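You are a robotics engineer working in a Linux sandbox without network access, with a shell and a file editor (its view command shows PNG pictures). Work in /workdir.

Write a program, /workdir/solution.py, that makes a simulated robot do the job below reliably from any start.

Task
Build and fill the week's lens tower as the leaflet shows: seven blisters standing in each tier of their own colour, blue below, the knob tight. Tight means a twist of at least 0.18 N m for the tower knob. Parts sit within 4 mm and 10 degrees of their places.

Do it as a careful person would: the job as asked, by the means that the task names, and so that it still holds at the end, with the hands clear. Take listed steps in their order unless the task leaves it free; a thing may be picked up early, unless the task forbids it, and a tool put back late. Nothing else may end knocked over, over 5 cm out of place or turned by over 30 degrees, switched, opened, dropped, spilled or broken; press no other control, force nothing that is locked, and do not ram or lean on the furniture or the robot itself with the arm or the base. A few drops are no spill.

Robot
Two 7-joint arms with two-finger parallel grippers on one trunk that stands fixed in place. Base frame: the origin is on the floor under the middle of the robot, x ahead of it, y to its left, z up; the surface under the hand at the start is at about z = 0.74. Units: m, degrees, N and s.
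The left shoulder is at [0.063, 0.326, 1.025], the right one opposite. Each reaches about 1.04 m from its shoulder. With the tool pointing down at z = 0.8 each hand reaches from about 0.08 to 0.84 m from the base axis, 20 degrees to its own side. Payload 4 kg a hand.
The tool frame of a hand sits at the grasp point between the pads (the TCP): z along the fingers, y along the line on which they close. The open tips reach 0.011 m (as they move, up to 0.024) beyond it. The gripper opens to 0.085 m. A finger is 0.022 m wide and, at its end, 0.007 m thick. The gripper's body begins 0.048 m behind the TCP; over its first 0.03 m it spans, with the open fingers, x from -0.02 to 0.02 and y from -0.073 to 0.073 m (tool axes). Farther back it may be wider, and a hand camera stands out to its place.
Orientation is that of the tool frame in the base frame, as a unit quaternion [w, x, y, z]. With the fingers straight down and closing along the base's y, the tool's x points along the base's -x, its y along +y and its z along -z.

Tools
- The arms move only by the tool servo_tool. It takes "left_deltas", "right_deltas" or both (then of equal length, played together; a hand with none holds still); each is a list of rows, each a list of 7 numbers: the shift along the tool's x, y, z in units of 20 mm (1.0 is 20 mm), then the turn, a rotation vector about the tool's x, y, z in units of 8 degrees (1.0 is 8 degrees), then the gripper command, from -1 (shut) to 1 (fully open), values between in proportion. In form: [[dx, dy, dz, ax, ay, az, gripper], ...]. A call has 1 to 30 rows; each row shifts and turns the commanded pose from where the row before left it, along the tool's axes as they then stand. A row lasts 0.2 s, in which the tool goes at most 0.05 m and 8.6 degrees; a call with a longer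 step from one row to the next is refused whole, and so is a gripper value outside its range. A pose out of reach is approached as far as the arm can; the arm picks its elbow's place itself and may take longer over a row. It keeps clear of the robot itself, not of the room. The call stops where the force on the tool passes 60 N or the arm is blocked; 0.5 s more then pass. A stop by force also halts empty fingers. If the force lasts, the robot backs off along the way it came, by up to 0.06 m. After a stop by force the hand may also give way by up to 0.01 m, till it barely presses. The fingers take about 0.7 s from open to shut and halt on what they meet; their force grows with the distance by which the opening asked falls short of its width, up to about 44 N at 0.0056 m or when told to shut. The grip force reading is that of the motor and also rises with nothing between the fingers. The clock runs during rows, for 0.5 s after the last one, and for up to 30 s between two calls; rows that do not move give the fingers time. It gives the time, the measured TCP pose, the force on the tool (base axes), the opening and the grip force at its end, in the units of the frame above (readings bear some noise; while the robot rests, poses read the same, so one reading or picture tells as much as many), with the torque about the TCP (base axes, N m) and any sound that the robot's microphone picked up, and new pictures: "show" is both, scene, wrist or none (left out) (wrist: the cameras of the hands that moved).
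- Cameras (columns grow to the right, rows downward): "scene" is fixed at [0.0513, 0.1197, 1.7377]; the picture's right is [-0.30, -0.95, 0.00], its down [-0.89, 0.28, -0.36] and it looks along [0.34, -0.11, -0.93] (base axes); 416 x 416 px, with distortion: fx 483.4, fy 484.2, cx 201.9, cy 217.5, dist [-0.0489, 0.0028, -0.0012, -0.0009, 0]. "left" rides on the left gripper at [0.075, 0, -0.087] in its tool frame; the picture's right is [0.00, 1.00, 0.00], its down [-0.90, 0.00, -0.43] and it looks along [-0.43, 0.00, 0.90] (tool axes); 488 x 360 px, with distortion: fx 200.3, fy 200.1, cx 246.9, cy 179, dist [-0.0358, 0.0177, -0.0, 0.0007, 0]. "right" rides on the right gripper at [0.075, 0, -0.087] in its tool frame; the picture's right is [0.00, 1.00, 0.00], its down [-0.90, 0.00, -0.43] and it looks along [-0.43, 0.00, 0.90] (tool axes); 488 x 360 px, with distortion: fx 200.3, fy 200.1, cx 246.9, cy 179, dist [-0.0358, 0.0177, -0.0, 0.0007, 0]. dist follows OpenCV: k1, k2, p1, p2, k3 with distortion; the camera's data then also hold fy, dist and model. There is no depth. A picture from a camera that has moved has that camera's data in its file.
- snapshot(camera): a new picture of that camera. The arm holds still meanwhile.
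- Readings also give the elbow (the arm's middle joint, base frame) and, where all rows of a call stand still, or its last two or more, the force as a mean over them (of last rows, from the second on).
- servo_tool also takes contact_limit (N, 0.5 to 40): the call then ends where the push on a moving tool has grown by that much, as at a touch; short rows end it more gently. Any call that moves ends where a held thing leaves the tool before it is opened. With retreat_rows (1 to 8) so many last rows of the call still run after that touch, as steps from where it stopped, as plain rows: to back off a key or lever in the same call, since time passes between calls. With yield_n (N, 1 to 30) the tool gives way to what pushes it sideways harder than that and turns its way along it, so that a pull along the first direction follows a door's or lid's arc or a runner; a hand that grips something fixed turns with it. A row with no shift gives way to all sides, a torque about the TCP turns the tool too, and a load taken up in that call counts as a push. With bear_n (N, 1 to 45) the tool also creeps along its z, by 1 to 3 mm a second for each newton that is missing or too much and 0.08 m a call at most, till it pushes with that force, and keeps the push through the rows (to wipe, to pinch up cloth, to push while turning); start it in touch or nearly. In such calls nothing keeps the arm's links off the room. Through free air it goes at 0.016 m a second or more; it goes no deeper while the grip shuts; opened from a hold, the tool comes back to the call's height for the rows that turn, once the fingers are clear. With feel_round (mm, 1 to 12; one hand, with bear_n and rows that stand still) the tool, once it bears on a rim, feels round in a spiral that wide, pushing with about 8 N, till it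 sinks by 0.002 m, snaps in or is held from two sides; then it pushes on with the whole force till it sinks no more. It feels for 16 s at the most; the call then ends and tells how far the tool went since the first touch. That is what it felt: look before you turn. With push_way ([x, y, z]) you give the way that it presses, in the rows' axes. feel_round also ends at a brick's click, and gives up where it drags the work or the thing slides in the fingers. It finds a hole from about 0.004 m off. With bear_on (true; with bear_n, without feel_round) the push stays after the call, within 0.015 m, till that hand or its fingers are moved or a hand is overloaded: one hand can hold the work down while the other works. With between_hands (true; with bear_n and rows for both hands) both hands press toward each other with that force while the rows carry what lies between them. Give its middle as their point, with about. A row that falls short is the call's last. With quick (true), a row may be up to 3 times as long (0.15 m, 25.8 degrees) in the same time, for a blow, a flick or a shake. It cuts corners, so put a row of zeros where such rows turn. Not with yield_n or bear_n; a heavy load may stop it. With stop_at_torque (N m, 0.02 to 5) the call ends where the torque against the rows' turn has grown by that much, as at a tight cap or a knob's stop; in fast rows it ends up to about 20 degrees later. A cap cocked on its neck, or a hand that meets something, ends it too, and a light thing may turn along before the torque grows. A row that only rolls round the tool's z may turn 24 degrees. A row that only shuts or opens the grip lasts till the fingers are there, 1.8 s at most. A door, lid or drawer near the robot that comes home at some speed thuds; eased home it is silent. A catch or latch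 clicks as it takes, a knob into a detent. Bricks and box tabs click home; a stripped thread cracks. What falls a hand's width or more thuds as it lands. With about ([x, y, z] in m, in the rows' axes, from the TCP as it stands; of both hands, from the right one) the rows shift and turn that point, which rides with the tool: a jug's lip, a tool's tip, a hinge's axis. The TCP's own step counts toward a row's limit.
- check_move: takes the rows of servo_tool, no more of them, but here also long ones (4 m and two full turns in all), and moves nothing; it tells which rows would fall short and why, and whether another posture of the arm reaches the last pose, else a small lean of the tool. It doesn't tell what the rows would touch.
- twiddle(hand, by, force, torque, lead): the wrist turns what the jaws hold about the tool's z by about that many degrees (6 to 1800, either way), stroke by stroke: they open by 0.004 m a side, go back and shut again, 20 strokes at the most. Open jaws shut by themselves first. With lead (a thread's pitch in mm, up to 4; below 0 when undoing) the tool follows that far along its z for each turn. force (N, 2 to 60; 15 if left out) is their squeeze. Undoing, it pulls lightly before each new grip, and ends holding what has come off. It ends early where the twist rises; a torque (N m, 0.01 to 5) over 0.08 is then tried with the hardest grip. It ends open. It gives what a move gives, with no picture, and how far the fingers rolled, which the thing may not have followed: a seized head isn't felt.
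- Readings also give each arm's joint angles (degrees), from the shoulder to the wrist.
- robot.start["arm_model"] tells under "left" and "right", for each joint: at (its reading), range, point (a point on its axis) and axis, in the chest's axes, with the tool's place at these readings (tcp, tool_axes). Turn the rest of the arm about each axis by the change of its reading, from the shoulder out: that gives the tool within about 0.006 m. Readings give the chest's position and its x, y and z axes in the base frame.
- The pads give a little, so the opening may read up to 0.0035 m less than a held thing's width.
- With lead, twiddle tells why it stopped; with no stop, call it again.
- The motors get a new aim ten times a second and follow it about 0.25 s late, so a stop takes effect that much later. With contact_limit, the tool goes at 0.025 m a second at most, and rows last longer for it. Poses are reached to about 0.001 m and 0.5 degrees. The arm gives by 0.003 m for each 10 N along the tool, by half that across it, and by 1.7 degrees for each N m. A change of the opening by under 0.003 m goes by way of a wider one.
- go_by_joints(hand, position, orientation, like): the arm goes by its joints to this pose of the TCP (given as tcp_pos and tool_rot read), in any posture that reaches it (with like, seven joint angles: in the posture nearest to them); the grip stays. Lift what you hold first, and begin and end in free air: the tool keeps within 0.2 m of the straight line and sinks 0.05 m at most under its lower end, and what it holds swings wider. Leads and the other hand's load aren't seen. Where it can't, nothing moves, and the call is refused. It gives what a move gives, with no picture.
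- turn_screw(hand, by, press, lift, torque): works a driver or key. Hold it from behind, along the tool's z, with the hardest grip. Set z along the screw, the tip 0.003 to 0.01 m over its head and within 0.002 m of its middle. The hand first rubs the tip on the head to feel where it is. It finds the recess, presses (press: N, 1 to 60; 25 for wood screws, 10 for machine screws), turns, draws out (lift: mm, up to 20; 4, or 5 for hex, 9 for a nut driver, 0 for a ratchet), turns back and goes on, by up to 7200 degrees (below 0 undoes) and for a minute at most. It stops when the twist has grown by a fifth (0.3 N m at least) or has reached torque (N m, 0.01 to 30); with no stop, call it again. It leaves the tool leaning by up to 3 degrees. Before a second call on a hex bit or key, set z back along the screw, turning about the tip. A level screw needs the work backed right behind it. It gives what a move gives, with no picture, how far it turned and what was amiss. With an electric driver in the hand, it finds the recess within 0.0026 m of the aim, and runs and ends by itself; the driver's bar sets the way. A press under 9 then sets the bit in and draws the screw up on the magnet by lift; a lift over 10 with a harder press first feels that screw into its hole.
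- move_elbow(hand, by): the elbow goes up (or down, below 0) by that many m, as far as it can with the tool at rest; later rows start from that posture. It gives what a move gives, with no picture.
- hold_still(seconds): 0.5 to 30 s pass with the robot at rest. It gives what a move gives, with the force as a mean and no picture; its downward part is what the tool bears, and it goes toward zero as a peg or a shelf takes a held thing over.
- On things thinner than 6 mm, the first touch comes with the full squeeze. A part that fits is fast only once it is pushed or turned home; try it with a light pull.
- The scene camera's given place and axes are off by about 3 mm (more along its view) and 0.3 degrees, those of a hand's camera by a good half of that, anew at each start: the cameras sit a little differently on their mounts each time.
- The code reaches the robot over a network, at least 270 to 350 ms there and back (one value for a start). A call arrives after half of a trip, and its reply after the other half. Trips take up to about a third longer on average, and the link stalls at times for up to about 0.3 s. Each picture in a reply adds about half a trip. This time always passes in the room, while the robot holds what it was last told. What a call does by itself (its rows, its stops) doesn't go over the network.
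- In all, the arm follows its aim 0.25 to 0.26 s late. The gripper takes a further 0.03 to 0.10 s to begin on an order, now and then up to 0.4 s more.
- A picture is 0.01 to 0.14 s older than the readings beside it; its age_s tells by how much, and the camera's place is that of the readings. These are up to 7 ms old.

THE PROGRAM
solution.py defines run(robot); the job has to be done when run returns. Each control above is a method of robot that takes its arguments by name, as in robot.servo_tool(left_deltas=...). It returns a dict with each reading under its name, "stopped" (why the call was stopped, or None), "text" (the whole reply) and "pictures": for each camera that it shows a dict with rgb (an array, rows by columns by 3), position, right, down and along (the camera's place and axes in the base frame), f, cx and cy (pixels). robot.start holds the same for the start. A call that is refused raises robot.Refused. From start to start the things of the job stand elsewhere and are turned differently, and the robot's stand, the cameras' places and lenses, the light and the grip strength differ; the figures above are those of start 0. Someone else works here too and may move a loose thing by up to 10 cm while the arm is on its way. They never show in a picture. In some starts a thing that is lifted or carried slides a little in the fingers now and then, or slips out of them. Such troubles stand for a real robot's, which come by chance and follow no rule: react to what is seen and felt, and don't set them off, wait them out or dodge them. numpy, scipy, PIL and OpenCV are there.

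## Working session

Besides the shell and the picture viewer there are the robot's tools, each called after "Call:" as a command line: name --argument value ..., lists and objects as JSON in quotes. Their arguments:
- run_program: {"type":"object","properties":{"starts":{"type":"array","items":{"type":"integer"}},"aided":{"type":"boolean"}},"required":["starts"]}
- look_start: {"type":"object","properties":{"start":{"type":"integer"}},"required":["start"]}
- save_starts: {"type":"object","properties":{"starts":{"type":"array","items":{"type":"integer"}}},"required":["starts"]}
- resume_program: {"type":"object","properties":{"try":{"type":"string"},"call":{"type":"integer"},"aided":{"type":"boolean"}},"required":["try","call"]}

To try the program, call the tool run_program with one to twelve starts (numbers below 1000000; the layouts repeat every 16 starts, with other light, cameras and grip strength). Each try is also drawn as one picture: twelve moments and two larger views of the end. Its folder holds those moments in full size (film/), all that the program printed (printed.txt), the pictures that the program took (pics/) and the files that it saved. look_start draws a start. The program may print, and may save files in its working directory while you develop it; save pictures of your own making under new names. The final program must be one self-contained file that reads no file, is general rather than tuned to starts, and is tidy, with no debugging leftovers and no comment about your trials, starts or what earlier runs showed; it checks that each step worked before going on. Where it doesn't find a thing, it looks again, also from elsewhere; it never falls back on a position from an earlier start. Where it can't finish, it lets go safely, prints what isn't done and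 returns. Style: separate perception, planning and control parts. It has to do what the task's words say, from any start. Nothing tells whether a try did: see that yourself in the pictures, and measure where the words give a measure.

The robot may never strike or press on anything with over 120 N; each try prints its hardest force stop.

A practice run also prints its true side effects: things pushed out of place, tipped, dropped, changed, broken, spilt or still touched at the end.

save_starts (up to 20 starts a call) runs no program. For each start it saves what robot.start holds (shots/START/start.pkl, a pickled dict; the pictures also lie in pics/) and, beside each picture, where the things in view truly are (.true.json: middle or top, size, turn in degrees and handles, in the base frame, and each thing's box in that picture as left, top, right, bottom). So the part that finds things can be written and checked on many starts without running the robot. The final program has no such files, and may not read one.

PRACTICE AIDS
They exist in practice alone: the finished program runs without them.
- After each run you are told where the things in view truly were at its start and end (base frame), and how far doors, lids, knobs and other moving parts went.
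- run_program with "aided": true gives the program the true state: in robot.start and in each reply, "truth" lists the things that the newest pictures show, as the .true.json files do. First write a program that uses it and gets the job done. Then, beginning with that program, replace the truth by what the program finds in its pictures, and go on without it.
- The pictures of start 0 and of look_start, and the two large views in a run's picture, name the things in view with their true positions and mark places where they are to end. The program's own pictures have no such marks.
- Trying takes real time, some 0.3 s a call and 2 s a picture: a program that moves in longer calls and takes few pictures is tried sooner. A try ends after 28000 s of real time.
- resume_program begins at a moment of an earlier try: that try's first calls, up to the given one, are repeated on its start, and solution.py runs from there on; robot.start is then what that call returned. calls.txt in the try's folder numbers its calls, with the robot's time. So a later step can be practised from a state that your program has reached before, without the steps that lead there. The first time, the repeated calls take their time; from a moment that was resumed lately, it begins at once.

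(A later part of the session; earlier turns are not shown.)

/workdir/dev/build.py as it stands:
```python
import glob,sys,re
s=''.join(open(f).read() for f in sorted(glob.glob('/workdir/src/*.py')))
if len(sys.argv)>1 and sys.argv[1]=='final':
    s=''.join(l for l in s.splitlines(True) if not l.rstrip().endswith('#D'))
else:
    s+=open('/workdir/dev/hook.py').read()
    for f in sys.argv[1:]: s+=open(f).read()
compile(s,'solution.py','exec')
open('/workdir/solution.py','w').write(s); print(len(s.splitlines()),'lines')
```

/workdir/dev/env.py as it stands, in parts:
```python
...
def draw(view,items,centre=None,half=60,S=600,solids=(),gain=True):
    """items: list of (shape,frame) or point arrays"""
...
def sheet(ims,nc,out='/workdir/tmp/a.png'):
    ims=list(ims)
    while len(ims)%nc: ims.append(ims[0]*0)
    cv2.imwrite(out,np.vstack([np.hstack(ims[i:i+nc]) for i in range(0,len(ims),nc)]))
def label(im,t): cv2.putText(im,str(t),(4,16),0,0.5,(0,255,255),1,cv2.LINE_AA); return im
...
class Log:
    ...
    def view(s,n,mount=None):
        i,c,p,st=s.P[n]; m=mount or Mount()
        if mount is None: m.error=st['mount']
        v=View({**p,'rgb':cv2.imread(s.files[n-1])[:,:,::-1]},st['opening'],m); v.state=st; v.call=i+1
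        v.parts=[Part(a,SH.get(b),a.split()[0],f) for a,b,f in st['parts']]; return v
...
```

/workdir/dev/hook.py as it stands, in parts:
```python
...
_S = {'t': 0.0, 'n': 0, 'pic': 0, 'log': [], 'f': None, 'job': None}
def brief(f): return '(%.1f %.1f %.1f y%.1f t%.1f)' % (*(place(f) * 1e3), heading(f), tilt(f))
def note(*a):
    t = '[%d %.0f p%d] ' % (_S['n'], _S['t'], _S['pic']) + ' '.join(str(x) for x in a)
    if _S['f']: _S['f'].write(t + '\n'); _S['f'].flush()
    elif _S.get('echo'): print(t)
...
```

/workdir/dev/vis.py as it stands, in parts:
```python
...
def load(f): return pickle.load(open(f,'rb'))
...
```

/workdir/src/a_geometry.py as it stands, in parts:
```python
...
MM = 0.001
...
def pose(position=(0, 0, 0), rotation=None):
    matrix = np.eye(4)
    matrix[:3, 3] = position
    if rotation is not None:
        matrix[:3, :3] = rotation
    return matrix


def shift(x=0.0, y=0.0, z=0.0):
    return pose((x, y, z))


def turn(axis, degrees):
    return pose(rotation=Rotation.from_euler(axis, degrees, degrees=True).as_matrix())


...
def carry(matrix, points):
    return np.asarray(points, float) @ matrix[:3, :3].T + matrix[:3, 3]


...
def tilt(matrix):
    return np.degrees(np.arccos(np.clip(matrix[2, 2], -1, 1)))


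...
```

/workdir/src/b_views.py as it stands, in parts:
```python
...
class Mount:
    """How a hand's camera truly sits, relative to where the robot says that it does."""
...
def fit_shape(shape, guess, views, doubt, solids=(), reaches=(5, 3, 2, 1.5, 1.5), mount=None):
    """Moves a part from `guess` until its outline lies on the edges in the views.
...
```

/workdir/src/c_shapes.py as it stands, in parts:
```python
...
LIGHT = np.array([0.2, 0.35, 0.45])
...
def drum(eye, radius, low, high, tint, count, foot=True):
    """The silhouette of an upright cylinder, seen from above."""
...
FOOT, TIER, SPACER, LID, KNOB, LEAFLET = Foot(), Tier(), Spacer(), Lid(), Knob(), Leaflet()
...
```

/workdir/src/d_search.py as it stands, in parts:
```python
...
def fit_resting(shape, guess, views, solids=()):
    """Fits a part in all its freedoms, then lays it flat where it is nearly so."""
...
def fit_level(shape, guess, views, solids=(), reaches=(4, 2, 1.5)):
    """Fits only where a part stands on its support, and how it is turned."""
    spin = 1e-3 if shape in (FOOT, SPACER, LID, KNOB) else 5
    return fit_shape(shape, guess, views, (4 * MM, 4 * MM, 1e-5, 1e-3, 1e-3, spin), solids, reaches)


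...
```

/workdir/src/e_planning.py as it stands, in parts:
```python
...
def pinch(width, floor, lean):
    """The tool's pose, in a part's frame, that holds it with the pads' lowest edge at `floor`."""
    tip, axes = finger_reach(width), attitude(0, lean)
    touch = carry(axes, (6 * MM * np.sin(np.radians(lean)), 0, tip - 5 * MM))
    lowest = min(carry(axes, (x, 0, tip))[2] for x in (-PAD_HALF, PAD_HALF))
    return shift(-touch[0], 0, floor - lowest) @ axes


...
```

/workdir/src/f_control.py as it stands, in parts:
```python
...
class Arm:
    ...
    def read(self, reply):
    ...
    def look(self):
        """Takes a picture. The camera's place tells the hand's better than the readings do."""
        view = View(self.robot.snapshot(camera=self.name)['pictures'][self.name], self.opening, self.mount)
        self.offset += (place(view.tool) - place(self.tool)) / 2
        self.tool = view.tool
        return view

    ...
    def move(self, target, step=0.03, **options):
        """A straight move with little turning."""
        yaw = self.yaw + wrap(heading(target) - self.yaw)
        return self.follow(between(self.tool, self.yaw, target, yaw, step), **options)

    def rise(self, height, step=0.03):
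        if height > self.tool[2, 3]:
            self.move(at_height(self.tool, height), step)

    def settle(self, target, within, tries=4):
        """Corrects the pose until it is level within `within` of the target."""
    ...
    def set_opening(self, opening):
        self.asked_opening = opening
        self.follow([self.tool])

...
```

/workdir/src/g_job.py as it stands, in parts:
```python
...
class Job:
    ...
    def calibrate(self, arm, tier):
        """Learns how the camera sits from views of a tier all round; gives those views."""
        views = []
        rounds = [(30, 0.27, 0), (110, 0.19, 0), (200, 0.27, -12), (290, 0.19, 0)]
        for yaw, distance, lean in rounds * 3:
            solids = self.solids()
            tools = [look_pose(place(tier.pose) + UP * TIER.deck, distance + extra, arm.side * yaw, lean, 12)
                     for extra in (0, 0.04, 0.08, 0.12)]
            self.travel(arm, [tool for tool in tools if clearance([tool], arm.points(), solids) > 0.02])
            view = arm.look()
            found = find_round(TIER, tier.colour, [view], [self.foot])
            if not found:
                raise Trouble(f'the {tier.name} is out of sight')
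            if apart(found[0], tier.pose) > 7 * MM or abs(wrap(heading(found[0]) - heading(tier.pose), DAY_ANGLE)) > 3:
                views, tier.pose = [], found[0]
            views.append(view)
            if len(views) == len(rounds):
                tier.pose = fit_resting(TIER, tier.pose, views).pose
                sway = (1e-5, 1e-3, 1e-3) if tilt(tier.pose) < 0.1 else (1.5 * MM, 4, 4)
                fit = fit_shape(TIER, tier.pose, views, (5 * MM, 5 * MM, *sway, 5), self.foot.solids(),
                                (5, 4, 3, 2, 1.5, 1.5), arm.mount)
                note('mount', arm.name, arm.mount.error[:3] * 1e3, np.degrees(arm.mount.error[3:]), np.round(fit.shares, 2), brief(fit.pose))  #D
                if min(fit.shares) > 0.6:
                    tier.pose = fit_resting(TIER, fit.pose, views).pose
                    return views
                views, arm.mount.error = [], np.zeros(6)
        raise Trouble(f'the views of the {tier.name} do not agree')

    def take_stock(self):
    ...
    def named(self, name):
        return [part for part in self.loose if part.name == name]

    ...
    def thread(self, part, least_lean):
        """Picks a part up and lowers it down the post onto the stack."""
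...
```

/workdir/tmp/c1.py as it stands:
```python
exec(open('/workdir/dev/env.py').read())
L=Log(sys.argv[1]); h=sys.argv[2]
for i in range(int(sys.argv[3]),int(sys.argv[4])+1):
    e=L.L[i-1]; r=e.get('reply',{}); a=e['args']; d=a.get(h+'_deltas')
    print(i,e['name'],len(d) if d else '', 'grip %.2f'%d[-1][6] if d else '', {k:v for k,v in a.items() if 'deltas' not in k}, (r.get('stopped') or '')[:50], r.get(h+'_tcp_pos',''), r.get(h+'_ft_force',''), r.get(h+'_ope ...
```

View /workdir/tmp/a.png

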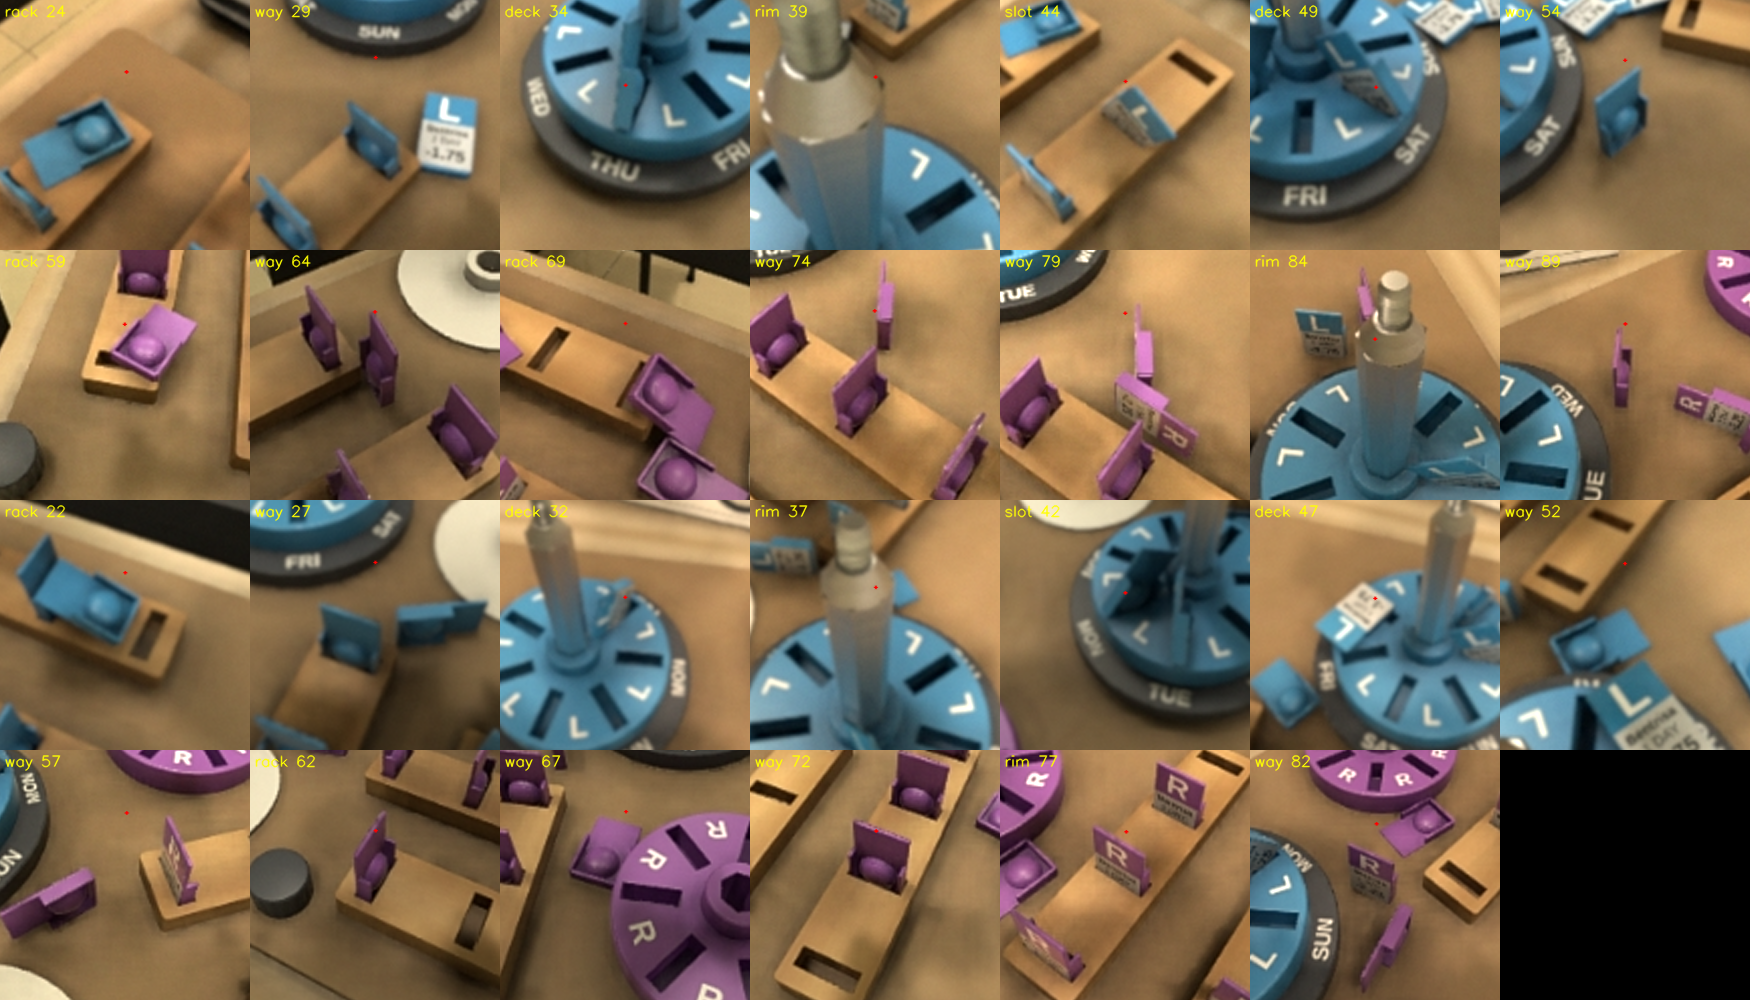

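```bash
cd /workdir && python - <<'E'
import pickle,glob,numpy as np
for d in sorted(glob.glob('runs/*/log.pkl')):
    L=pickle.load(open(d,'rb')); last={}; out=[]
    if not isinstance(L[0],dict): continue
    for i,e in enumerate(L):
        for t in (e.get('reply',{}).get('truth') or []):
            n=t['name']
            if 'blister' in n or 'spacer' in n or 'centre' not in t: continue
            c=np.array(t['centre'])
            if n in last and np.linalg.norm(c[:2]-last[n][:2])>0.004 and abs(c[2]-last[n][2])<0.006 and c[2]<0.77+0.06*('foot' in n): out.append((i,n,(last[n]*1e3).round().astype(int).tolist(),(c*1e3).round().astype(int).tolist()))
            last[n]=c
    if last and out: print(d[5:-8],out[:3])
E
grep -l "pregrasp.*\(None\|\[0\.[0-3]\)" runs/*/notes.txt | tr '\n' ' '
```

```text
011_start11 [(61, 'blue tier', [596, 118, 765], [593, 115, 765])]
014_start0 [(71, 'blue tier', [494, 257, 765], [492, 253, 765]), (72, 'blue tier', [492, 253, 765], [473, 211, 765])]
runs/014_start0/notes.txt 
```

```bash
cd /workdir && python - <<'E'
s=open('src/g_job.py').read()
s=s.replace("""                tier.pose = fit_resting(TIER, tier.pose, views).pose
                sway = (1e-5, 1e-3, 1e-3) if tilt(tier.pose) < 0.1 else (1.5 * MM, 4, 4)
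""","""                sway = (MM, 1e-3, 1e-3) if tilt(tier.pose) < 0.1 else (1.5 * MM, 4, 4)
""")
open('src/g_job.py','w').write(s)
E
cat > dev/e8.py <<'E'
def _run(robot):
    job = Job(robot); job.take_stock()
    for colour, tier_lean, spacer_lean in (('blue', 34, 26), ('purple', 10, 0)):
        job.thread(job.named(colour + ' tier')[0], tier_lean)
        side = 1 if colour == 'blue' else -1
        job.thread(max(job.named('spacer'), key=lambda part: side * part.pose[1, 3]), spacer_lean)
    job.thread(job.named('lid')[0], 0)
    try: job.thread(job.named('knob')[0], 0)
    except Trouble as t:
        if str(t) != 'knob': raise
    arm = job.left if job.left.load else job.right
    note('KNOB at', brief(arm.tool @ arm.hold), arm.force, arm.joints)
    for i in range(3):
        r = robot.twiddle(hand=arm.name, by=1800, force=15, torque=0.25, lead=1.5)
        arm.read(r); note(r['text'][:600]); arm.look()
        if r['stopped']: break
E
python dev/build.py dev/e8.py
```

```text
1480 lines
```

Call:
run_program --starts '[0,2]' --aided true

```text
start 0: the program ran to its end; ended at 291 s after 157 calls; force stops 0; side effects: week lid is still touched; picture: runs/015_start0/film.png
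truly, at the start (base frame, m): tower foot middle [0.471, 0.05, 0.829], turned -90.0 degrees; blue tier middle [0.494, 0.257, 0.765], turned -38.0 degrees; spacer ring middle [0.247, 0.346, 0.761], turned 165.0 degrees; blue lens blister middle [0.376, 0.165, 0.775], turned 0.0 degrees; blue lens blister middle [0.376, 0.217, 0.775], turned 0.0 degrees; blue lens blister middle [0.376, 0.269, 0.775], turned 0.0 degrees; blue lens blister middle [0.376, 0.321, 0.775], turned 0.0 degrees; blue lens blister middle [0.296, 0.191, 0.775], turned 0.0 degrees; blue lens blister middle [0.296, 0.243, 0.775], turned 0.0 degrees; blue lens blister middle [0.296, 0.295, 0.775], turned 0.0 degrees; purple tier middle [0.496, -0.118, 0.765], turned -90.0 degrees; spacer ring middle [0.314, -0.308, 0.753], turned -132.0 degrees; purple lens blister middle [0.376, -0.065, 0.775], turned -180.0 degrees; purple lens blister middle [0.376, -0.117, 0.775], turned -180.0 degrees; purple lens blister middle [0.376, -0.169, 0.775], turned -180.0 degrees; purple lens blister middle [0.376, -0.221, 0.775], turned -180.0 degrees
truly, at the end (base frame, m): tower foot middle [0.471, 0.051, 0.829], turned -90.0 degrees; blue tier middle [0.471, 0.051, 0.781], turned -89.0 degrees; spacer ring middle [0.471, 0.052, 0.811], turned -159.0 degrees; blue lens blister middle [0.376, 0.165, 0.775], turned 0.0 degrees; blue lens blister middle [0.376, 0.217, 0.775], turned 0.0 degrees; blue lens blister middle [0.376, 0.269, 0.775], turned 0.0 degrees; blue lens blister middle [0.376, 0.321, 0.775], turned 0.0 degrees; blue lens blister middle [0.296, 0.191, 0.775], turned 0.0 degrees; blue lens blister middle [0.296, 0.243, 0.775], turned 0.0 degrees; blue lens blister middle [0.296, 0.295, 0.775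], turned 0.0 degrees; purple tier middle [0.471, 0.051, 0.841], turned -89.0 degrees; spacer ring middle [0.47, 0.051, 0.871], turned -81.0 degrees; purple lens blister middle [0.376, -0.065, 0.775], turned -180.0 degrees; purple lens blister middle [0.376, -0.117, 0.775], turned -180.0 degrees; purple lens blister middle [0.376, -0.169, 0.775], turned -180.0 degrees; purple lens blister middle [0.376, -0.221, 0.775], turned -180.0 degrees
 try: _run(_Proxy(robot))
         ~~~~^^^^^^^^^^^^^^^
  File "solution.py", line 1471, in _run
    job.thread(job.named('lid')[0], 0)
    ~~~~~~~~~~^^^^^^^^^^^^^^^^^^^^^^^^
  File "solution.py", line 1299, in thread
    self.check_tower(arm, view, shape.solids(arm.tool @ arm.hold))
    ~~~~~~~~~~~~~~~~^^^^^^^^^^^^^^^^^^^^^^^^^^^^^^^^^^^^^^^^^^^^^^
  File "solution.py", line 1201, in check_tower
    raise Trouble('the tower is not where it was')
<run_path>.Trouble: the tower is not where it was

start 2: the program ran to its end; ended at 285 s after 157 calls; force stops 0; side effects: week lid is still touched; picture: runs/015_start2/film.png
truly, at the start (base frame, m): tower foot middle [0.531, 0.0, 0.829], turned -90.0 degrees; blue tier middle [0.567, 0.184, 0.765], turned 94.0 degrees; spacer ring middle [0.59, 0.28, 0.761], turned -90.0 degrees; blue lens blister middle [0.435, 0.115, 0.775], turned 0.0 degrees; blue lens blister middle [0.435, 0.167, 0.775], turned 0.0 degrees; blue lens blister middle [0.435, 0.219, 0.775], turned 0.0 degrees; blue lens blister middle [0.435, 0.271, 0.775], turned 0.0 degrees; blue lens blister middle [0.355, 0.141, 0.775], turned 0.0 degrees; blue lens blister middle [0.355, 0.193, 0.775], turned 0.0 degrees; blue lens blister middle [0.355, 0.245, 0.775], turned 0.0 degrees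; purple tier middle [0.596, -0.36, 0.762], turned -107.0 degrees; spacer ring middle [0.399, -0.333, 0.757], turned 56.0 degrees; purple lens blister middle [0.436, -0.115, 0.775], turned -180.0 degrees; purple lens blister middle [0.436, -0.167, 0.775], turned -180.0 degrees; purple lens blister middle [0.436, -0.219, 0.775], turned -180.0 degrees; purple lens blister middle [0.436, -0.271, 0.775], turned -180.0 degrees
truly, at the end (base frame, m): tower foot middle [0.531, 0.0, 0.829], turned -90.0 degrees; blue tier middle [0.531, 0.001, 0.781], turned 64.0 degrees; spacer ring middle [0.53, 0.0, 0.811], turned -84.0 degrees; blue lens blister middle [0.435, 0.115, 0.775], turned 0.0 degrees; blue lens blister middle [0.435, 0.167, 0.775], turned 0.0 degrees; blue lens blister middle [0.435, 0.219, 0.775], turned 0.0 degrees; blue lens blister middle [0.435, 0.271, 0.775], turned 0.0 degrees; blue lens blister middle [0.355, 0.141, 0.775], turned 0.0 degrees; blue lens blister middle [0.355, 0.193, 0.775], turned 0.0 degrees; blue lens blister middle [0.355, 0.245, 0.775], turned 0.0 degrees; purple tier middle [0.53, 0.0, 0.841], turned -89.0 degrees; spacer ring middle [0.531, 0.0, 0.871], turned 65.0 degrees; purple lens blister middle [0.436, -0.115, 0.775], turned -180.0 degrees; purple lens blister middle [0.436, -0.167, 0.775], turned -180.0 degrees; purple lens blister middle [0.436, -0.219, 0.775], turned -180.0 degrees; purple lens blister middle [0.436, -0.271, 0.775], turned -180.0 degrees
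 try: _run(_Proxy(robot))
         ~~~~^^^^^^^^^^^^^^^
  File "solution.py", line 1471, in _run
    job.thread(job.named('lid')[0], 0)
    ~~~~~~~~~~^^^^^^^^^^^^^^^^^^^^^^^^
  File "solution.py", line 1299, in thread
    self.check_tower(arm, view, shape.solids(arm.tool @ arm.hold))
    ~~~~~~~~~~~~~~~~^^^^^^^^^^^^^^^^^^^^^^^^^^^^^^^^^^^^^^^^^^^^^^
  File "solution.py", line 1201, in check_tower
    raise Trouble('the tower is not where it was')
<run_path>.Trouble: the tower is not where it was
```

```bash
cd /workdir && tail -32 runs/015_start0/notes.txt | head -14 | cut -c1-220; cat >> dev/e8.py <<'E'
_ct = Job.check_tower
def _ct2(self, *a):
    try: _ct(self, *a)
    except Trouble as t: note('ignored', t)
Job.check_tower = _ct2
E
python dev/build.py dev/e8.py
```

```text
[130 249 p30] closed 30.8 [-0.3  0.   0.6] [-0.2 -0.1  0.1]
[132 251 p31]    TRUE hold spacer [ 1.   0.1 -0.1] z 769 {'yaw': -132.0, 'tilt': 0}
[132 251 p31] hold spacer op 30.8 share 0.54 n 72 [ 1.3 -0.7 -0.1] [-2.9 -0.6  0. ] in tool [0.1 1.5 0. ]
[135 257 p32]    TRUE hold spacer [-0.8  0.1 -0.2] z 932 {'yaw': -81.0, 'tilt': 0}
[135 257 p32] hold spacer op 30.8 share 0.84 n 68 [-0.4 -0.8 -1. ] [-1.2  0.8  0. ] in tool [-0.4  0.1  1.3]
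[135 257 p32] tower purple tier share 0.80 n 217 moved [-0.2  0.3 -0. ] 0.0
[135 257 p32] post clearance 5.4 [ 49.6  51.1 -15.8  48.8  33.4 100.3  48.8]
[139 266 p32] lower spacer False gap [-0.1 -0.4 -0.7] F [ 1.4 -2.6  3.4] op 30.8
[142 269 p33] tower purple tier share 0.70 n 219 moved [ 0.3 -0.1 -0. ] -0.0
[145 274 p34] recognise Lid 1 score 0.80 share 1.00 (305.3 50.0 748.0 y-0.0 t0.0)
[147 277 p34] grip lid (305.3 50.0 777.1 y-60.0 t180.0) costs [0.5 0.5 0.5] clear 49.6 [ 40.6  38.2 -25.4 101.8  22.   44.8  42.9]
[148 277 p35] recognise Lid 2 score 0.84 share 1.00 (305.3 50.4 748.0 y0.0 t0.0)
[148 277 p35] pregrasp lid (array([1., 1.]), '(305.3 50.4 748.0 y0.0 t0.0)')
[152 284 p35] closed 31.3 [0.4 0.4 0.5] [ 0.   0.3 -0.4]
1485 lines
```

Call:
run_program --starts '[2]' --aided true

```text
start 2: the program ran to its end; ended at 375 s after 210 calls; force stops 0; side effects: none; picture: runs/016_start2/film.png
truly, at the start (base frame, m): tower foot middle [0.531, 0.0, 0.829], turned -90.0 degrees; blue tier middle [0.567, 0.184, 0.765], turned 94.0 degrees; spacer ring middle [0.59, 0.28, 0.761], turned -90.0 degrees; blue lens blister middle [0.435, 0.115, 0.775], turned 0.0 degrees; blue lens blister middle [0.435, 0.167, 0.775], turned 0.0 degrees; blue lens blister middle [0.435, 0.219, 0.775], turned 0.0 degrees; blue lens blister middle [0.435, 0.271, 0.775], turned 0.0 degrees; blue lens blister middle [0.355, 0.141, 0.775], turned 0.0 degrees; blue lens blister middle [0.355, 0.193, 0.775], turned 0.0 degrees; blue lens blister middle [0.355, 0.245, 0.775], turned 0.0 degrees; purple tier middle [0.596, -0.36, 0.762], turned -107.0 degrees; spacer ring middle [0.399, -0.333, 0.757], turned 56.0 degrees; purple lens blister middle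 [0.436, -0.115, 0.775], turned -180.0 degrees; purple lens blister middle [0.436, -0.167, 0.775], turned -180.0 degrees; purple lens blister middle [0.436, -0.219, 0.775], turned -180.0 degrees; purple lens blister middle [0.436, -0.271, 0.775], turned -180.0 degrees
truly, at the end (base frame, m): tower foot middle [0.531, 0.0, 0.829], turned -90.0 degrees; blue tier middle [0.532, 0.0, 0.781], turned 64.0 degrees; blue lens blister middle [0.436, 0.167, 0.775], turned 0.0 degrees; blue lens blister middle [0.435, 0.219, 0.775], turned 0.0 degrees; blue lens blister middle [0.435, 0.271, 0.775], turned 0.0 degrees; blue lens blister middle [0.356, 0.141, 0.775], turned 0.0 degrees; blue lens blister middle [0.355, 0.193, 0.775], turned 0.0 degrees; blue lens blister middle [0.355, 0.245, 0.775], turned 0.0 degrees; purple tier middle [0.531, 0.0, 0.841], turned -89.0 degrees; purple lens blister middle [0.436, -0.115, 0.775], turned -180.0 degrees; purple lens blister middle [0.436, -0.167, 0.775], turned -180.0 degrees; purple lens blister middle [0.436, -0.219, 0.775], turned -180.0 degrees; purple lens blister middle [0.436, -0.271, 0.775], turned -180.0 degrees; purple lens blister middle [0.356, -0.141, 0.775], turned -180.0 degrees; purple lens blister middle [0.356, -0.193, 0.775], turned -180.0 degrees; purple lens blister middle [0.356, -0.245, 0.775], turned -180.0 degrees
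```

```bash
cd /workdir && tail -42 runs/016_start2/notes.txt | cut -c1-420
```

```text
[173 305 p44] recognise Lid 2 score 0.83 share 0.87 (366.8 -1.2 748.0 y-0.0 t0.0)
[173 305 p44] pregrasp lid (array([0.7, 1. ]), '(366.8 -1.2 748.0 y-0.0 t0.0)')
[177 311 p44] closed 30.3 [-0.4  0.1 -0.5] [ 0.4 -0.4  0.1]
[179 313 p45] hold lid op 30.3 share 0.92 n 87 [ 0.1 -1.4  0.7] [ 0.3 -0.1  0. ] in tool [ 1.4 -0.1 -0.7]
[182 318 p46] hold lid op 30.3 share 0.87 n 87 [ 0.1 -1.3  0.5] [0.3 0.1 0. ] in tool [ 1.3 -0.1 -0.5]
[182 318 p46] tower purple tier share 0.38 n 16 moved [-4.4 -2.2 -0. ] 6.7
[182 318 p46] ignored the tower is not where it was
[182 318 p46] post clearance 4.8 [ 24.4  42.  -21.9  63.3  14.6  77.2  40.5]
[185 324 p46] lower lid False gap [ 0.6 -1.   0.1] F [ 2.1 -2.8  3.5] op 30.3
[188 327 p47] tower purple tier share 0.27 n 26 moved [-2.6 -6.3 -0. ] 2.9
[188 327 p47] ignored the tower is not where it was
[193 337 p48] recognise Knob 1 score 0.59 share 0.93 (339.7 -307.3 746.8 y-1.0 t14.0)
[195 342 p48] grip knob (336.7 -301.0 777.5 y-135.4 t156.1) costs [1.5 1.5 1.5] clear 13.3 [ 26.5  28.5   0.4 125.8  24.5  45.3  -4.2]
[196 342 p49] recognise Knob 2 score 0.62 share 0.83 (337.3 -306.2 748.0 y0.0 t0.0)
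[196 342 p49] pregrasp knob (array([0.8, 0.9]), '(337.3 -306.2 748.0 y0.0 t0.0)')
[200 349 p49] closed 31.0 [-0.1  0.2  0.6] [-0.3  0.4 -0.2]
[202 350 p50] hold knob op 31.0 share 0.67 n 48 [-0.3 -0.5  0.2] [-1.7  1.3 -0. ] in tool [-0.6  0.1  0.1]
[205 356 p51] hold knob op 31.0 share 0.77 n 48 [-0.4 -0.5  0.2] [-1.2  1.6 -0. ] in tool [-0.7  0.1  0.1]
[205 356 p51] tower purple tier share 0.75 n 48 moved [-0.3 -0.2 -0. ] -0.1
[205 356 p51] post clearance 5.4 [ 42.   51.5 -17.7  49.9  36.9  97.   53.8]
[207 361 p51] lower knob True gap [ 0.4 -0.2  6.7] F [ 0.7 -0.2  0.3] op 31.0
[208 361 p52] KNOB at (531.2 -0.2 907.1 y64.6 t0.0) [ 0.7 -0.2  0.3] [ 41.5  52.6 -17.5  52.3  36.6  94.   52.2]
[209 374 p52] twiddle stopped the twist at the wrist rose to the torque asked for [0.3604, 0.4594, 1.0585] [0.5289, 0.0058, 0.9386]
[209 374 p52] time: 373.9
left_tcp_pos: [0.3604, 0.4594, 1.0585]
left_tool_rot: [-0.002, -0.609, 0.793, 0.0]
left_ft_force: [-0.6, -0.2, -0.7]
left_mean force: [0.0, 0.16, 0.03]
left_wrist_torque: [-0.02, 0.01, 0.01]
left_opening: 0.0429
left_grasp_force: 0.0
left_joint angles: [-32.6, 3.6, -9.7, 100.7, 0.5, 76.1, 127.9]
left_elbow: [0.076, 0.3475, 1.4457]
right_tcp_pos: [0.5289, 0.0058, 0.9386]
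right_tool_rot: [0.204, 0.662, 0.711, -0.121]
right_ft_force: [-0.1, -1.5, 0.2]
right_mean force: [0.02, 0.09, -0.04]
right_wrist_torque: [0.01, -0.01, -0.03]
right_opening: 0.0466
right_grasp_force: 0.0
right_joint
[210 374 p53] end cpu 43
```

View /workdir/runs/016_start2/film.png

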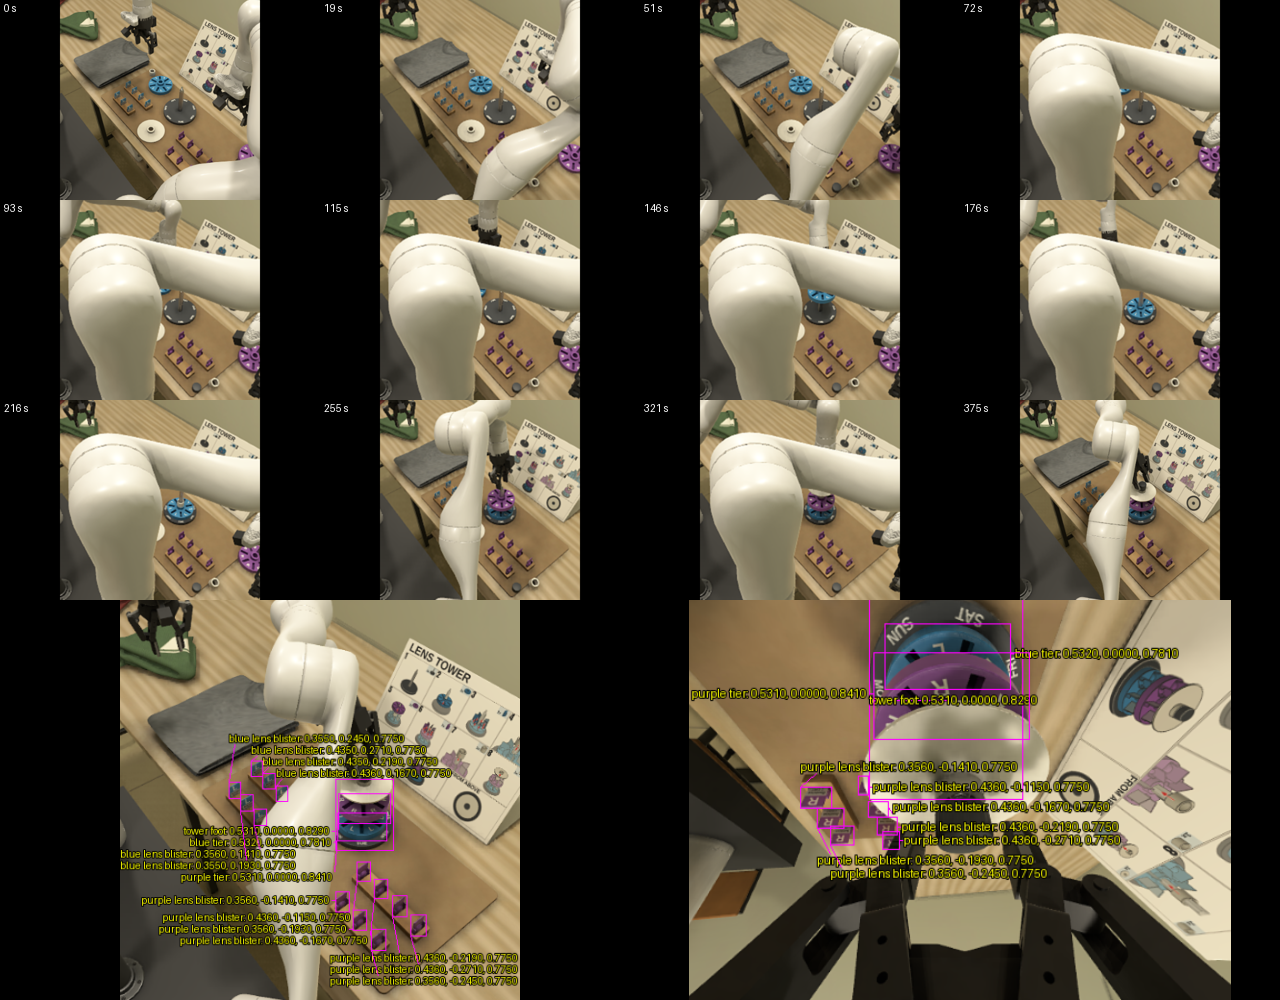

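```bash
cd /workdir && python - <<'E'
import pickle
L=pickle.load(open('runs/016_start2/log.pkl','rb'))
r=L[208]['reply']; print({k:v for k,v in r.items() if k not in('text','truth') and not k.startswith(('left','chest'))}); print(r['text'][-420:])
E
sed -n '205,212p' runs/016_start2/calls.txt | cut -c1-150
cat > dev/e9.py <<'E'
def _run(robot):
    job = Job(robot); arm = job.right; arm.asked_opening = 0
    def knob(r):
        note([(t['name'], t.get('centre'), t.get('yaw'), t.get('tilt')) for t in r.get('truth', []) if 'knob' in t['name'] or 'foot' in t['name']])
    def look():
        arm.look(); knob(_S['log'][-1]['reply'])
    arm.set_opening(0.048); arm.rise(arm.tool[2, 3] + 0.03); look()
    K = shift(0.5312, 0.0, 0.907); G = turn('z', -70) @ pinch(0.031, 7.5 * MM, 0)
    arm.move(K @ shift(z=0.04) @ G); look()
    note(arm.move(K @ G, 4 * MM, contact_limit=4)); arm.settle(K @ G, 0.5 * MM)
    for i in range(6):
        r = robot.twiddle(hand=arm.name, by=360, force=15, torque=0.25, lead=1.5)
        arm.read(r); note(brief(arm.tool), r['text'][r['text'].find('chest axes'):][90:], r['right_wrist_torque']); look()
        if r['stopped']: break
    arm.rise(arm.tool[2, 3] + 0.05); look()
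E
python dev/build.py dev/e9.py
```

```text
{'stopped': 'the twist at the wrist rose to the torque asked for', 'time': 373.9, 'right_tcp_pos': [0.5289, 0.0058, 0.9386], 'right_tool_rot': [0.204, 0.662, 0.711, -0.121], 'right_ft_force': [-0.1, -1.5, 0.2], 'right_mean force': [0.02, 0.09, -0.04], 'right_wrist_torque': [0.01, -0.01, -0.03], 'right_opening': 0.0466, 'right_grasp_force': 0.0, 'right_joint angles': [42.2, 53.1, -14.7, 50.4, 33.6, 94.9, 38.9], 'right_elbow': [0.3067, -0.1094, 1.2789], 'fingers rolled': 2.0, 'strokes': 2}
]
right_mean force: [0.02, 0.09, -0.04]
right_wrist_torque: [0.01, -0.01, -0.03]
right_opening: 0.0466
right_grasp_force: 0.0
right_joint angles: [42.2, 53.1, -14.7, 50.4, 33.6, 94.9, 38.9]
right_elbow: [0.3067, -0.1094, 1.2789]
chest position: [0.0, -0.0, 1.0249]
chest axes: [[1.0, 0.0, 0.0], [0.0, 1.0, 0.0], [0.0, 0.0, 1.0]]
fingers rolled: 2.0
strokes: 2
stopped: the twist at the wrist rose to the torque asked for
205 356.8 s snapshot
206 358.5 s servo_tool
207 360.8 s servo_tool
208 361.2 s snapshot
209 373.9 s twiddle
210 374.3 s snapshot
1479 lines
```

Call:
resume_program --try "016_start2" --call 207 --aided true

```text
start 2: the program ran to its end; ended at 556 s after 24 calls; force stops 0; side effects: none; picture: runs/017_start2/film.png
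truly, at the start (base frame, m): tower foot middle [0.531, 0.0, 0.829], turned -90.0 degrees; blue tier middle [0.567, 0.184, 0.765], turned 94.0 degrees; spacer ring middle [0.59, 0.28, 0.761], turned -90.0 degrees; blue lens blister middle [0.435, 0.115, 0.775], turned 0.0 degrees; blue lens blister middle [0.435, 0.167, 0.775], turned 0.0 degrees; blue lens blister middle [0.435, 0.219, 0.775], turned 0.0 degrees; blue lens blister middle [0.435, 0.271, 0.775], turned 0.0 degrees; blue lens blister middle [0.355, 0.141, 0.775], turned 0.0 degrees; blue lens blister middle [0.355, 0.193, 0.775], turned 0.0 degrees; blue lens blister middle [0.355, 0.245, 0.775], turned 0.0 degrees; purple tier middle [0.596, -0.36, 0.762], turned -107.0 degrees; spacer ring middle [0.399, -0.333, 0.757], turned 56.0 degrees; purple lens blister middle [0.436, -0.115, 0.775], turned -180.0 degrees; purple lens blister middle [0.436, -0.167, 0.775], turned -180.0 degrees; purple lens blister middle [0.436, -0.219, 0.775], turned -180.0 degrees; purple lens blister middle [0.436, -0.271, 0.775], turned -180.0 degrees
truly, at the end (base frame, m): tower foot middle [0.532, 0.0, 0.829], turned -90.0 degrees; blue tier middle [0.532, 0.001, 0.781], turned 64.0 degrees; spacer ring middle [0.532, 0.001, 0.811], turned -83.0 degrees; blue lens blister middle [0.436, 0.115, 0.775], turned 0.0 degrees; blue lens blister middle [0.436, 0.167, 0.775], turned 0.0 degrees; blue lens blister middle [0.436, 0.219, 0.775], turned 0.0 degrees; blue lens blister middle [0.435, 0.271, 0.775], turned 0.0 degrees; blue lens blister middle [0.356, 0.141, 0.775], turned 0.0 degrees; blue lens blister middle [0.356, 0.193, 0.775], turned 0.0 degrees; blue lens blister middle [0.356, 0.245, 0.775], turned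 0.0 degrees; purple tier middle [0.532, 0.0, 0.841], turned -89.0 degrees; purple lens blister middle [0.436, -0.115, 0.775], turned -180.0 degrees; purple lens blister middle [0.436, -0.167, 0.775], turned -180.0 degrees; purple lens blister middle [0.436, -0.219, 0.775], turned -180.0 degrees; purple lens blister middle [0.436, -0.271, 0.775], turned -180.0 degrees; purple lens blister middle [0.356, -0.141, 0.775], turned -180.0 degrees
```

```bash
cd /workdir && cut -c1-300 runs/017_start2/notes.txt | grep -v "^$" | grep -v twiddle; cat > tmp/f1.py <<'E'
exec(open('/workdir/dev/env.py').read())
L=Log(sys.argv[1]); ims=[]
for n in map(int,sys.argv[2:]):
    v=L.view(n); c=carry(v.tool,(0,0,0.035))
    ims.append(label(draw(v,[c],centre=c,half=75,S=330),n))
sheet(ims,4)
E
python tmp/f1.py 017_start2 1 2 3 4 5 6 7 8
```

```text
[3 352 p1] [('tower foot', [0.532, 0.001, 0.829], -90.0, 0)]
[5 355 p2] [('tower foot', [0.532, 0.001, 0.829], -90.0, 0)]
[6 358 p2] None
[11 386 p2] (531.8 0.5 938.2 y109.7 t179.4) kes: 3 [0.0, -0.01, 0.02]
[12 386 p3] [('tower foot', [0.532, 0.001, 0.829], -90.0, 0)]
[13 419 p3] (531.5 0.2 937.6 y109.6 t179.3) kes: 3 [0.01, -0.01, 0.0]
[14 419 p4] [('tower foot', [0.532, 0.001, 0.829], -90.0, 0)]
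[15 452 p4] (531.6 0.3 936.9 y109.2 t179.0) kes: 3 [0.0, 0.01, 0.02]
[16 452 p5] [('tower foot', [0.532, 0.0, 0.829], -90.0, 0)]
[17 485 p5] (531.6 0.4 935.9 y108.7 t178.5) kes: 3 [0.02, -0.01, 0.01]
[18 485 p6] [('tower foot', [0.532, 0.0, 0.829], -90.0, 0)]
[19 518 p6] (531.8 0.1 935.7 y108.5 t177.5) kes: 3 [0.02, 0.01, 0.01]
[20 518 p7] [('tower foot', [0.532, 0.0, 0.829], -90.0, 0)]
[21 553 p7] (532.1 0.4 935.2 y108.2 t177.7) kes: 3 [-0.01, 0.01, 0.01]
[22 553 p8] [('tower foot', [0.532, 0.0, 0.829], -90.0, 0)]
[24 555 p9] [('tower foot', [0.532, 0.0, 0.829], -90.0, 0)]
[24 555 p9] end cpu 1
```

View /workdir/tmp/a.png

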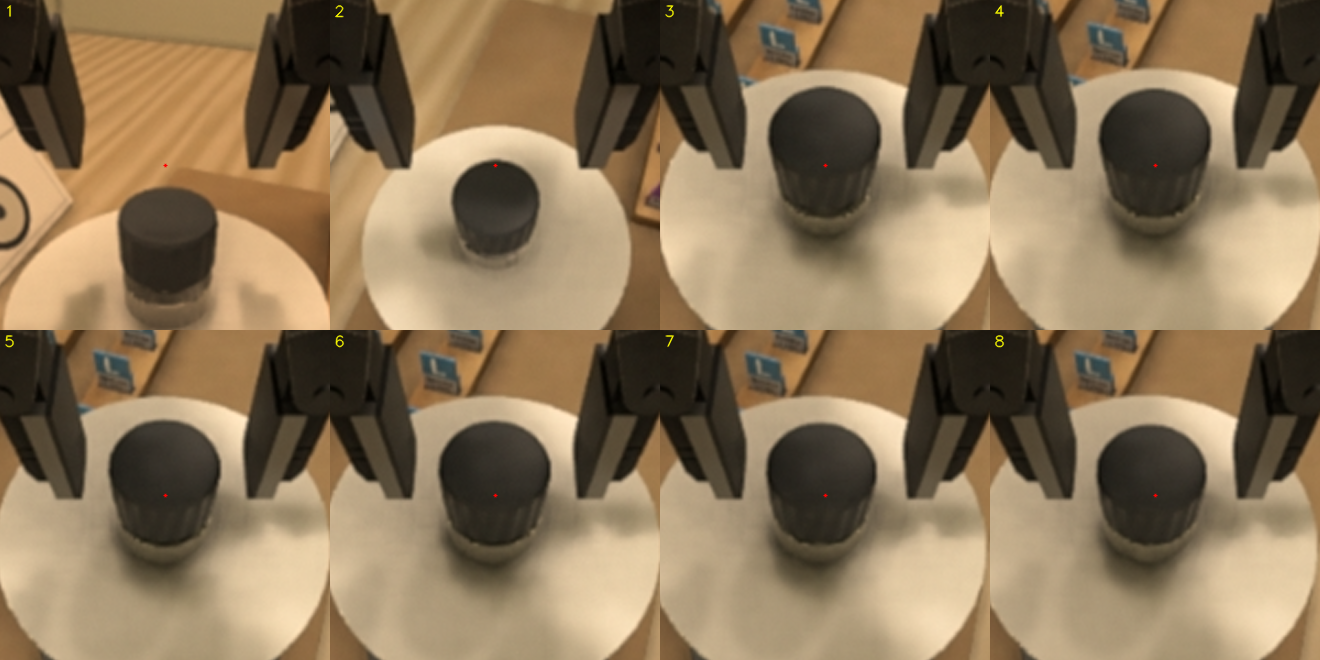

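```bash
cd /workdir && cat > tmp/k2.py <<'E'
exec(open('/workdir/dev/env.py').read())
L0=Log('016_start2'); m=Mount(); m.error=L0.view(52).state['mount']
L=Log(sys.argv[1]); ims=[]
class Top:
    def outline(s,eye): return drum(eye,KNOB.radius,0,KNOB.height,-LIGHT,60,foot=False)
    def masks(s,f): return []
for n in map(int,sys.argv[2:]):
    v=L.view(n,m)
    lid=fit_level(LID,shift(.532,.0005,.884),[v])
    f=fit_shape(Top(),shift(*lid.pose[:2,3],.904),[v],(.1*MM,.1*MM,4*MM,1e-3,1e-3,1e-3),reaches=(6,4,2,1.5))
    print(n,brief(lid.pose),'%.2f'%lid.share,brief(f.pose),'%.2f'%f.share)
    ims.append(label(draw(v,[(KNOB,f.pose)],half=45,S=330),n))
sheet(ims,4)
for e in L.L:
    if e['name']=='twiddle': print(e['reply']['fingers rolled'],e['reply']['strokes'],e['reply']['stopped'])
E
python tmp/k2.py 017_start2 2 3 4 5 6 7 8 9
cat > dev/e9.py <<'E'
def _run(robot):
    job = Job(robot); arm = job.right; arm.asked_opening = 0.046
    K = shift(0.532, 0.0005, 0.901); G = turn('z', -70) @ pinch(0.031, 5 * MM, 0)
    for i in range(6):
        arm.move(K @ G, 4 * MM); arm.settle(K @ G, 0.5 * MM)
        r = robot.twiddle(hand=arm.name, by=720, force=15, torque=0.25, lead=1.0)
        arm.read(r); note(brief(arm.tool), r['fingers rolled'], r['strokes'], r['stopped'], r['right_wrist_torque']); arm.look()
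        if r['stopped']: break
    arm.rise(arm.tool[2, 3] + 0.05); arm.look()
E
python dev/build.py dev/e9.py; tail -4 runs/017_start2/calls.txt
```

```text
2 (531.7 0.4 884.0 y0.0 t0.0) 0.76 (531.8 0.4 906.7 y-0.0 t0.0) 1.00
3 (532.2 -0.9 884.0 y0.0 t0.0) 0.72 (532.2 -0.9 907.1 y0.0 t0.0) 1.00
4 (532.4 -0.6 884.0 y0.0 t0.0) 0.72 (532.4 -0.6 905.8 y0.0 t0.0) 1.00
5 (532.3 -0.8 884.0 y0.0 t0.0) 0.71 (532.2 -0.8 904.5 y0.0 t0.0) 1.00
6 (532.3 -0.9 884.0 y0.0 t0.0) 0.71 (532.2 -0.9 903.3 y0.0 t0.0) 1.00
7 (532.2 -0.7 884.0 y0.0 t0.0) 0.72 (532.1 -0.7 902.0 y0.0 t0.0) 1.00
8 (532.2 -0.6 884.0 y-0.0 t0.0) 0.72 (532.2 -0.6 900.8 y0.0 t0.0) 1.00
9 (532.5 -0.5 884.0 y0.0 t0.0) 0.77 (532.5 -0.5 900.9 y0.0 t0.0) 1.00
360.0 3 None
360.0 3 None
360.0 3 None
360.0 3 None
360.0 3 None
360.0 3 None
1473 lines
228 552.6 s twiddle
229 553.0 s snapshot
230 554.9 s servo_tool
231 555.3 s snapshot
```

Call:
resume_program --try "017_start2" --call 229 --aided true

```text
start 2: the program ran to its end; ended at 575 s after 9 calls; force stops 1, the hardest at 60 N; side effects: none; picture: runs/018_start2/film.png
truly, at the start (base frame, m): tower foot middle [0.531, 0.0, 0.829], turned -90.0 degrees; blue tier middle [0.567, 0.184, 0.765], turned 94.0 degrees; spacer ring middle [0.59, 0.28, 0.761], turned -90.0 degrees; blue lens blister middle [0.435, 0.115, 0.775], turned 0.0 degrees; blue lens blister middle [0.435, 0.167, 0.775], turned 0.0 degrees; blue lens blister middle [0.435, 0.219, 0.775], turned 0.0 degrees; blue lens blister middle [0.435, 0.271, 0.775], turned 0.0 degrees; blue lens blister middle [0.355, 0.141, 0.775], turned 0.0 degrees; blue lens blister middle [0.355, 0.193, 0.775], turned 0.0 degrees; blue lens blister middle [0.355, 0.245, 0.775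], turned 0.0 degrees; purple tier middle [0.596, -0.36, 0.762], turned -107.0 degrees; spacer ring middle [0.399, -0.333, 0.757], turned 56.0 degrees; purple lens blister middle [0.436, -0.115, 0.775], turned -180.0 degrees; purple lens blister middle [0.436, -0.167, 0.775], turned -180.0 degrees; purple lens blister middle [0.436, -0.219, 0.775], turned -180.0 degrees; purple lens blister middle [0.436, -0.271, 0.775], turned -180.0 degrees
truly, at the end (base frame, m): tower foot middle [0.531, 0.001, 0.829], turned -90.0 degrees; blue tier middle [0.532, 0.001, 0.781], turned 64.0 degrees; blue lens blister middle [0.436, 0.115, 0.775], turned 0.0 degrees; blue lens blister middle [0.436, 0.167, 0.775], turned 0.0 degrees; blue lens blister middle [0.436, 0.219, 0.775], turned 0.0 degrees; blue lens blister middle [0.435, 0.271, 0.775], turned 0.0 degrees; blue lens blister middle [0.356, 0.141, 0.775], turned 0.0 degrees; blue lens blister middle [0.356, 0.193, 0.775], turned 0.0 degrees; blue lens blister middle [0.355, 0.245, 0.775], turned 0.0 degrees; purple tier middle [0.532, 0.001, 0.841], turned -89.0 degrees; purple lens blister middle [0.436, -0.115, 0.775], turned -180.0 degrees; purple lens blister middle [0.436, -0.167, 0.775], turned -180.0 degrees; purple lens blister middle [0.436, -0.219, 0.775], turned -180.0 degrees; purple lens blister middle [0.436, -0.271, 0.775], turned -180.0 degrees; purple lens blister middle [0.356, -0.141, 0.775], turned -180.0 degrees; purple lens blister middle [0.356, -0.193, 0.775], turned -180.0 degrees
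```

```bash
cd /workdir && cut -c1-300 runs/018_start2/notes.txt; python tmp/c1.py 018_start2 right 1 9;  python tmp/k2.py 018_start2 1 2; grep -i -n "twiddle\|knob" runs/018_start2/calls.txt runs/018_start2/printed.txt | tail -3
```

```text
[6 572 p0] twiddle stopped the force on the tool passed its limit at 60 N (the readings are from after the stop); the commanded pose is now the measured one [0.3593, 0.4597, 1.063] [0.4969, 0.0138, 0.9124]
[6 572 p0] (496.9 13.8 912.4 y-178.4 t175.5) 0.0 0 the force on the tool passed its limit at 60 N (the readings are from after the stop); the commanded pose is now the measured one [0.02, -0.02, -0.02]
[9 574 p2] end cpu 0
1 servo_tool 23 grip 0.08 {}  [0.5318, 0.0013, 0.9312] [1.0, -0.8, 0.0] 0.0465
2 servo_tool 9 grip 0.08 {}  [0.5314, 0.0001, 0.9313] [0.2, -0.8, 0.5] 0.0465
3 servo_tool 9 grip 0.08 {}  [0.5306, -0.0007, 0.931] [0.4, 0.1, -0.1] 0.0465
4 servo_tool 9 grip 0.08 {}  [0.5302, -0.0017, 0.931] [0.9, 0.6, -0.2] 0.0465
5 servo_tool 9 grip 0.08 {}  [0.5294, -0.0021, 0.9312] [0.3, 1.0, 0.2] 0.0465
6 twiddle   {'hand': 'right', 'by': 720, 'force': 15, 'torque': 0.25, 'lead': 1.0} the force on the tool passed its limit at 60 N (th [0.4969, 0.0138, 0.9124] [0.5, 0.4, 2.1] 0.0305
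7 snapshot   {'camera': 'right'}    
8 servo_tool 2 grip 0.08 {}  [0.4952, 0.0148, 0.9615] [-0.1, 0.6, -0.1] 0.0465
9 snapshot   {'camera': 'right'}    
1 (531.4 0.8 884.0 y-0.0 t0.0) 0.06 (531.4 0.8 904.4 y-0.0 t0.0) 0.00
2 (532.8 -0.1 884.0 y-0.0 t0.0) 0.04 (532.8 -0.1 903.8 y0.0 t0.0) 0.13
0.0 0 the force on the tool passed its limit at 60 N (the readings are from after the stop); the commanded pose is now the measured one
runs/018_start2/calls.txt:226:226 518.8 s twiddle
runs/018_start2/calls.txt:228:228 553.2 s twiddle
runs/018_start2/calls.txt:235:235 572.0 s twiddle
```

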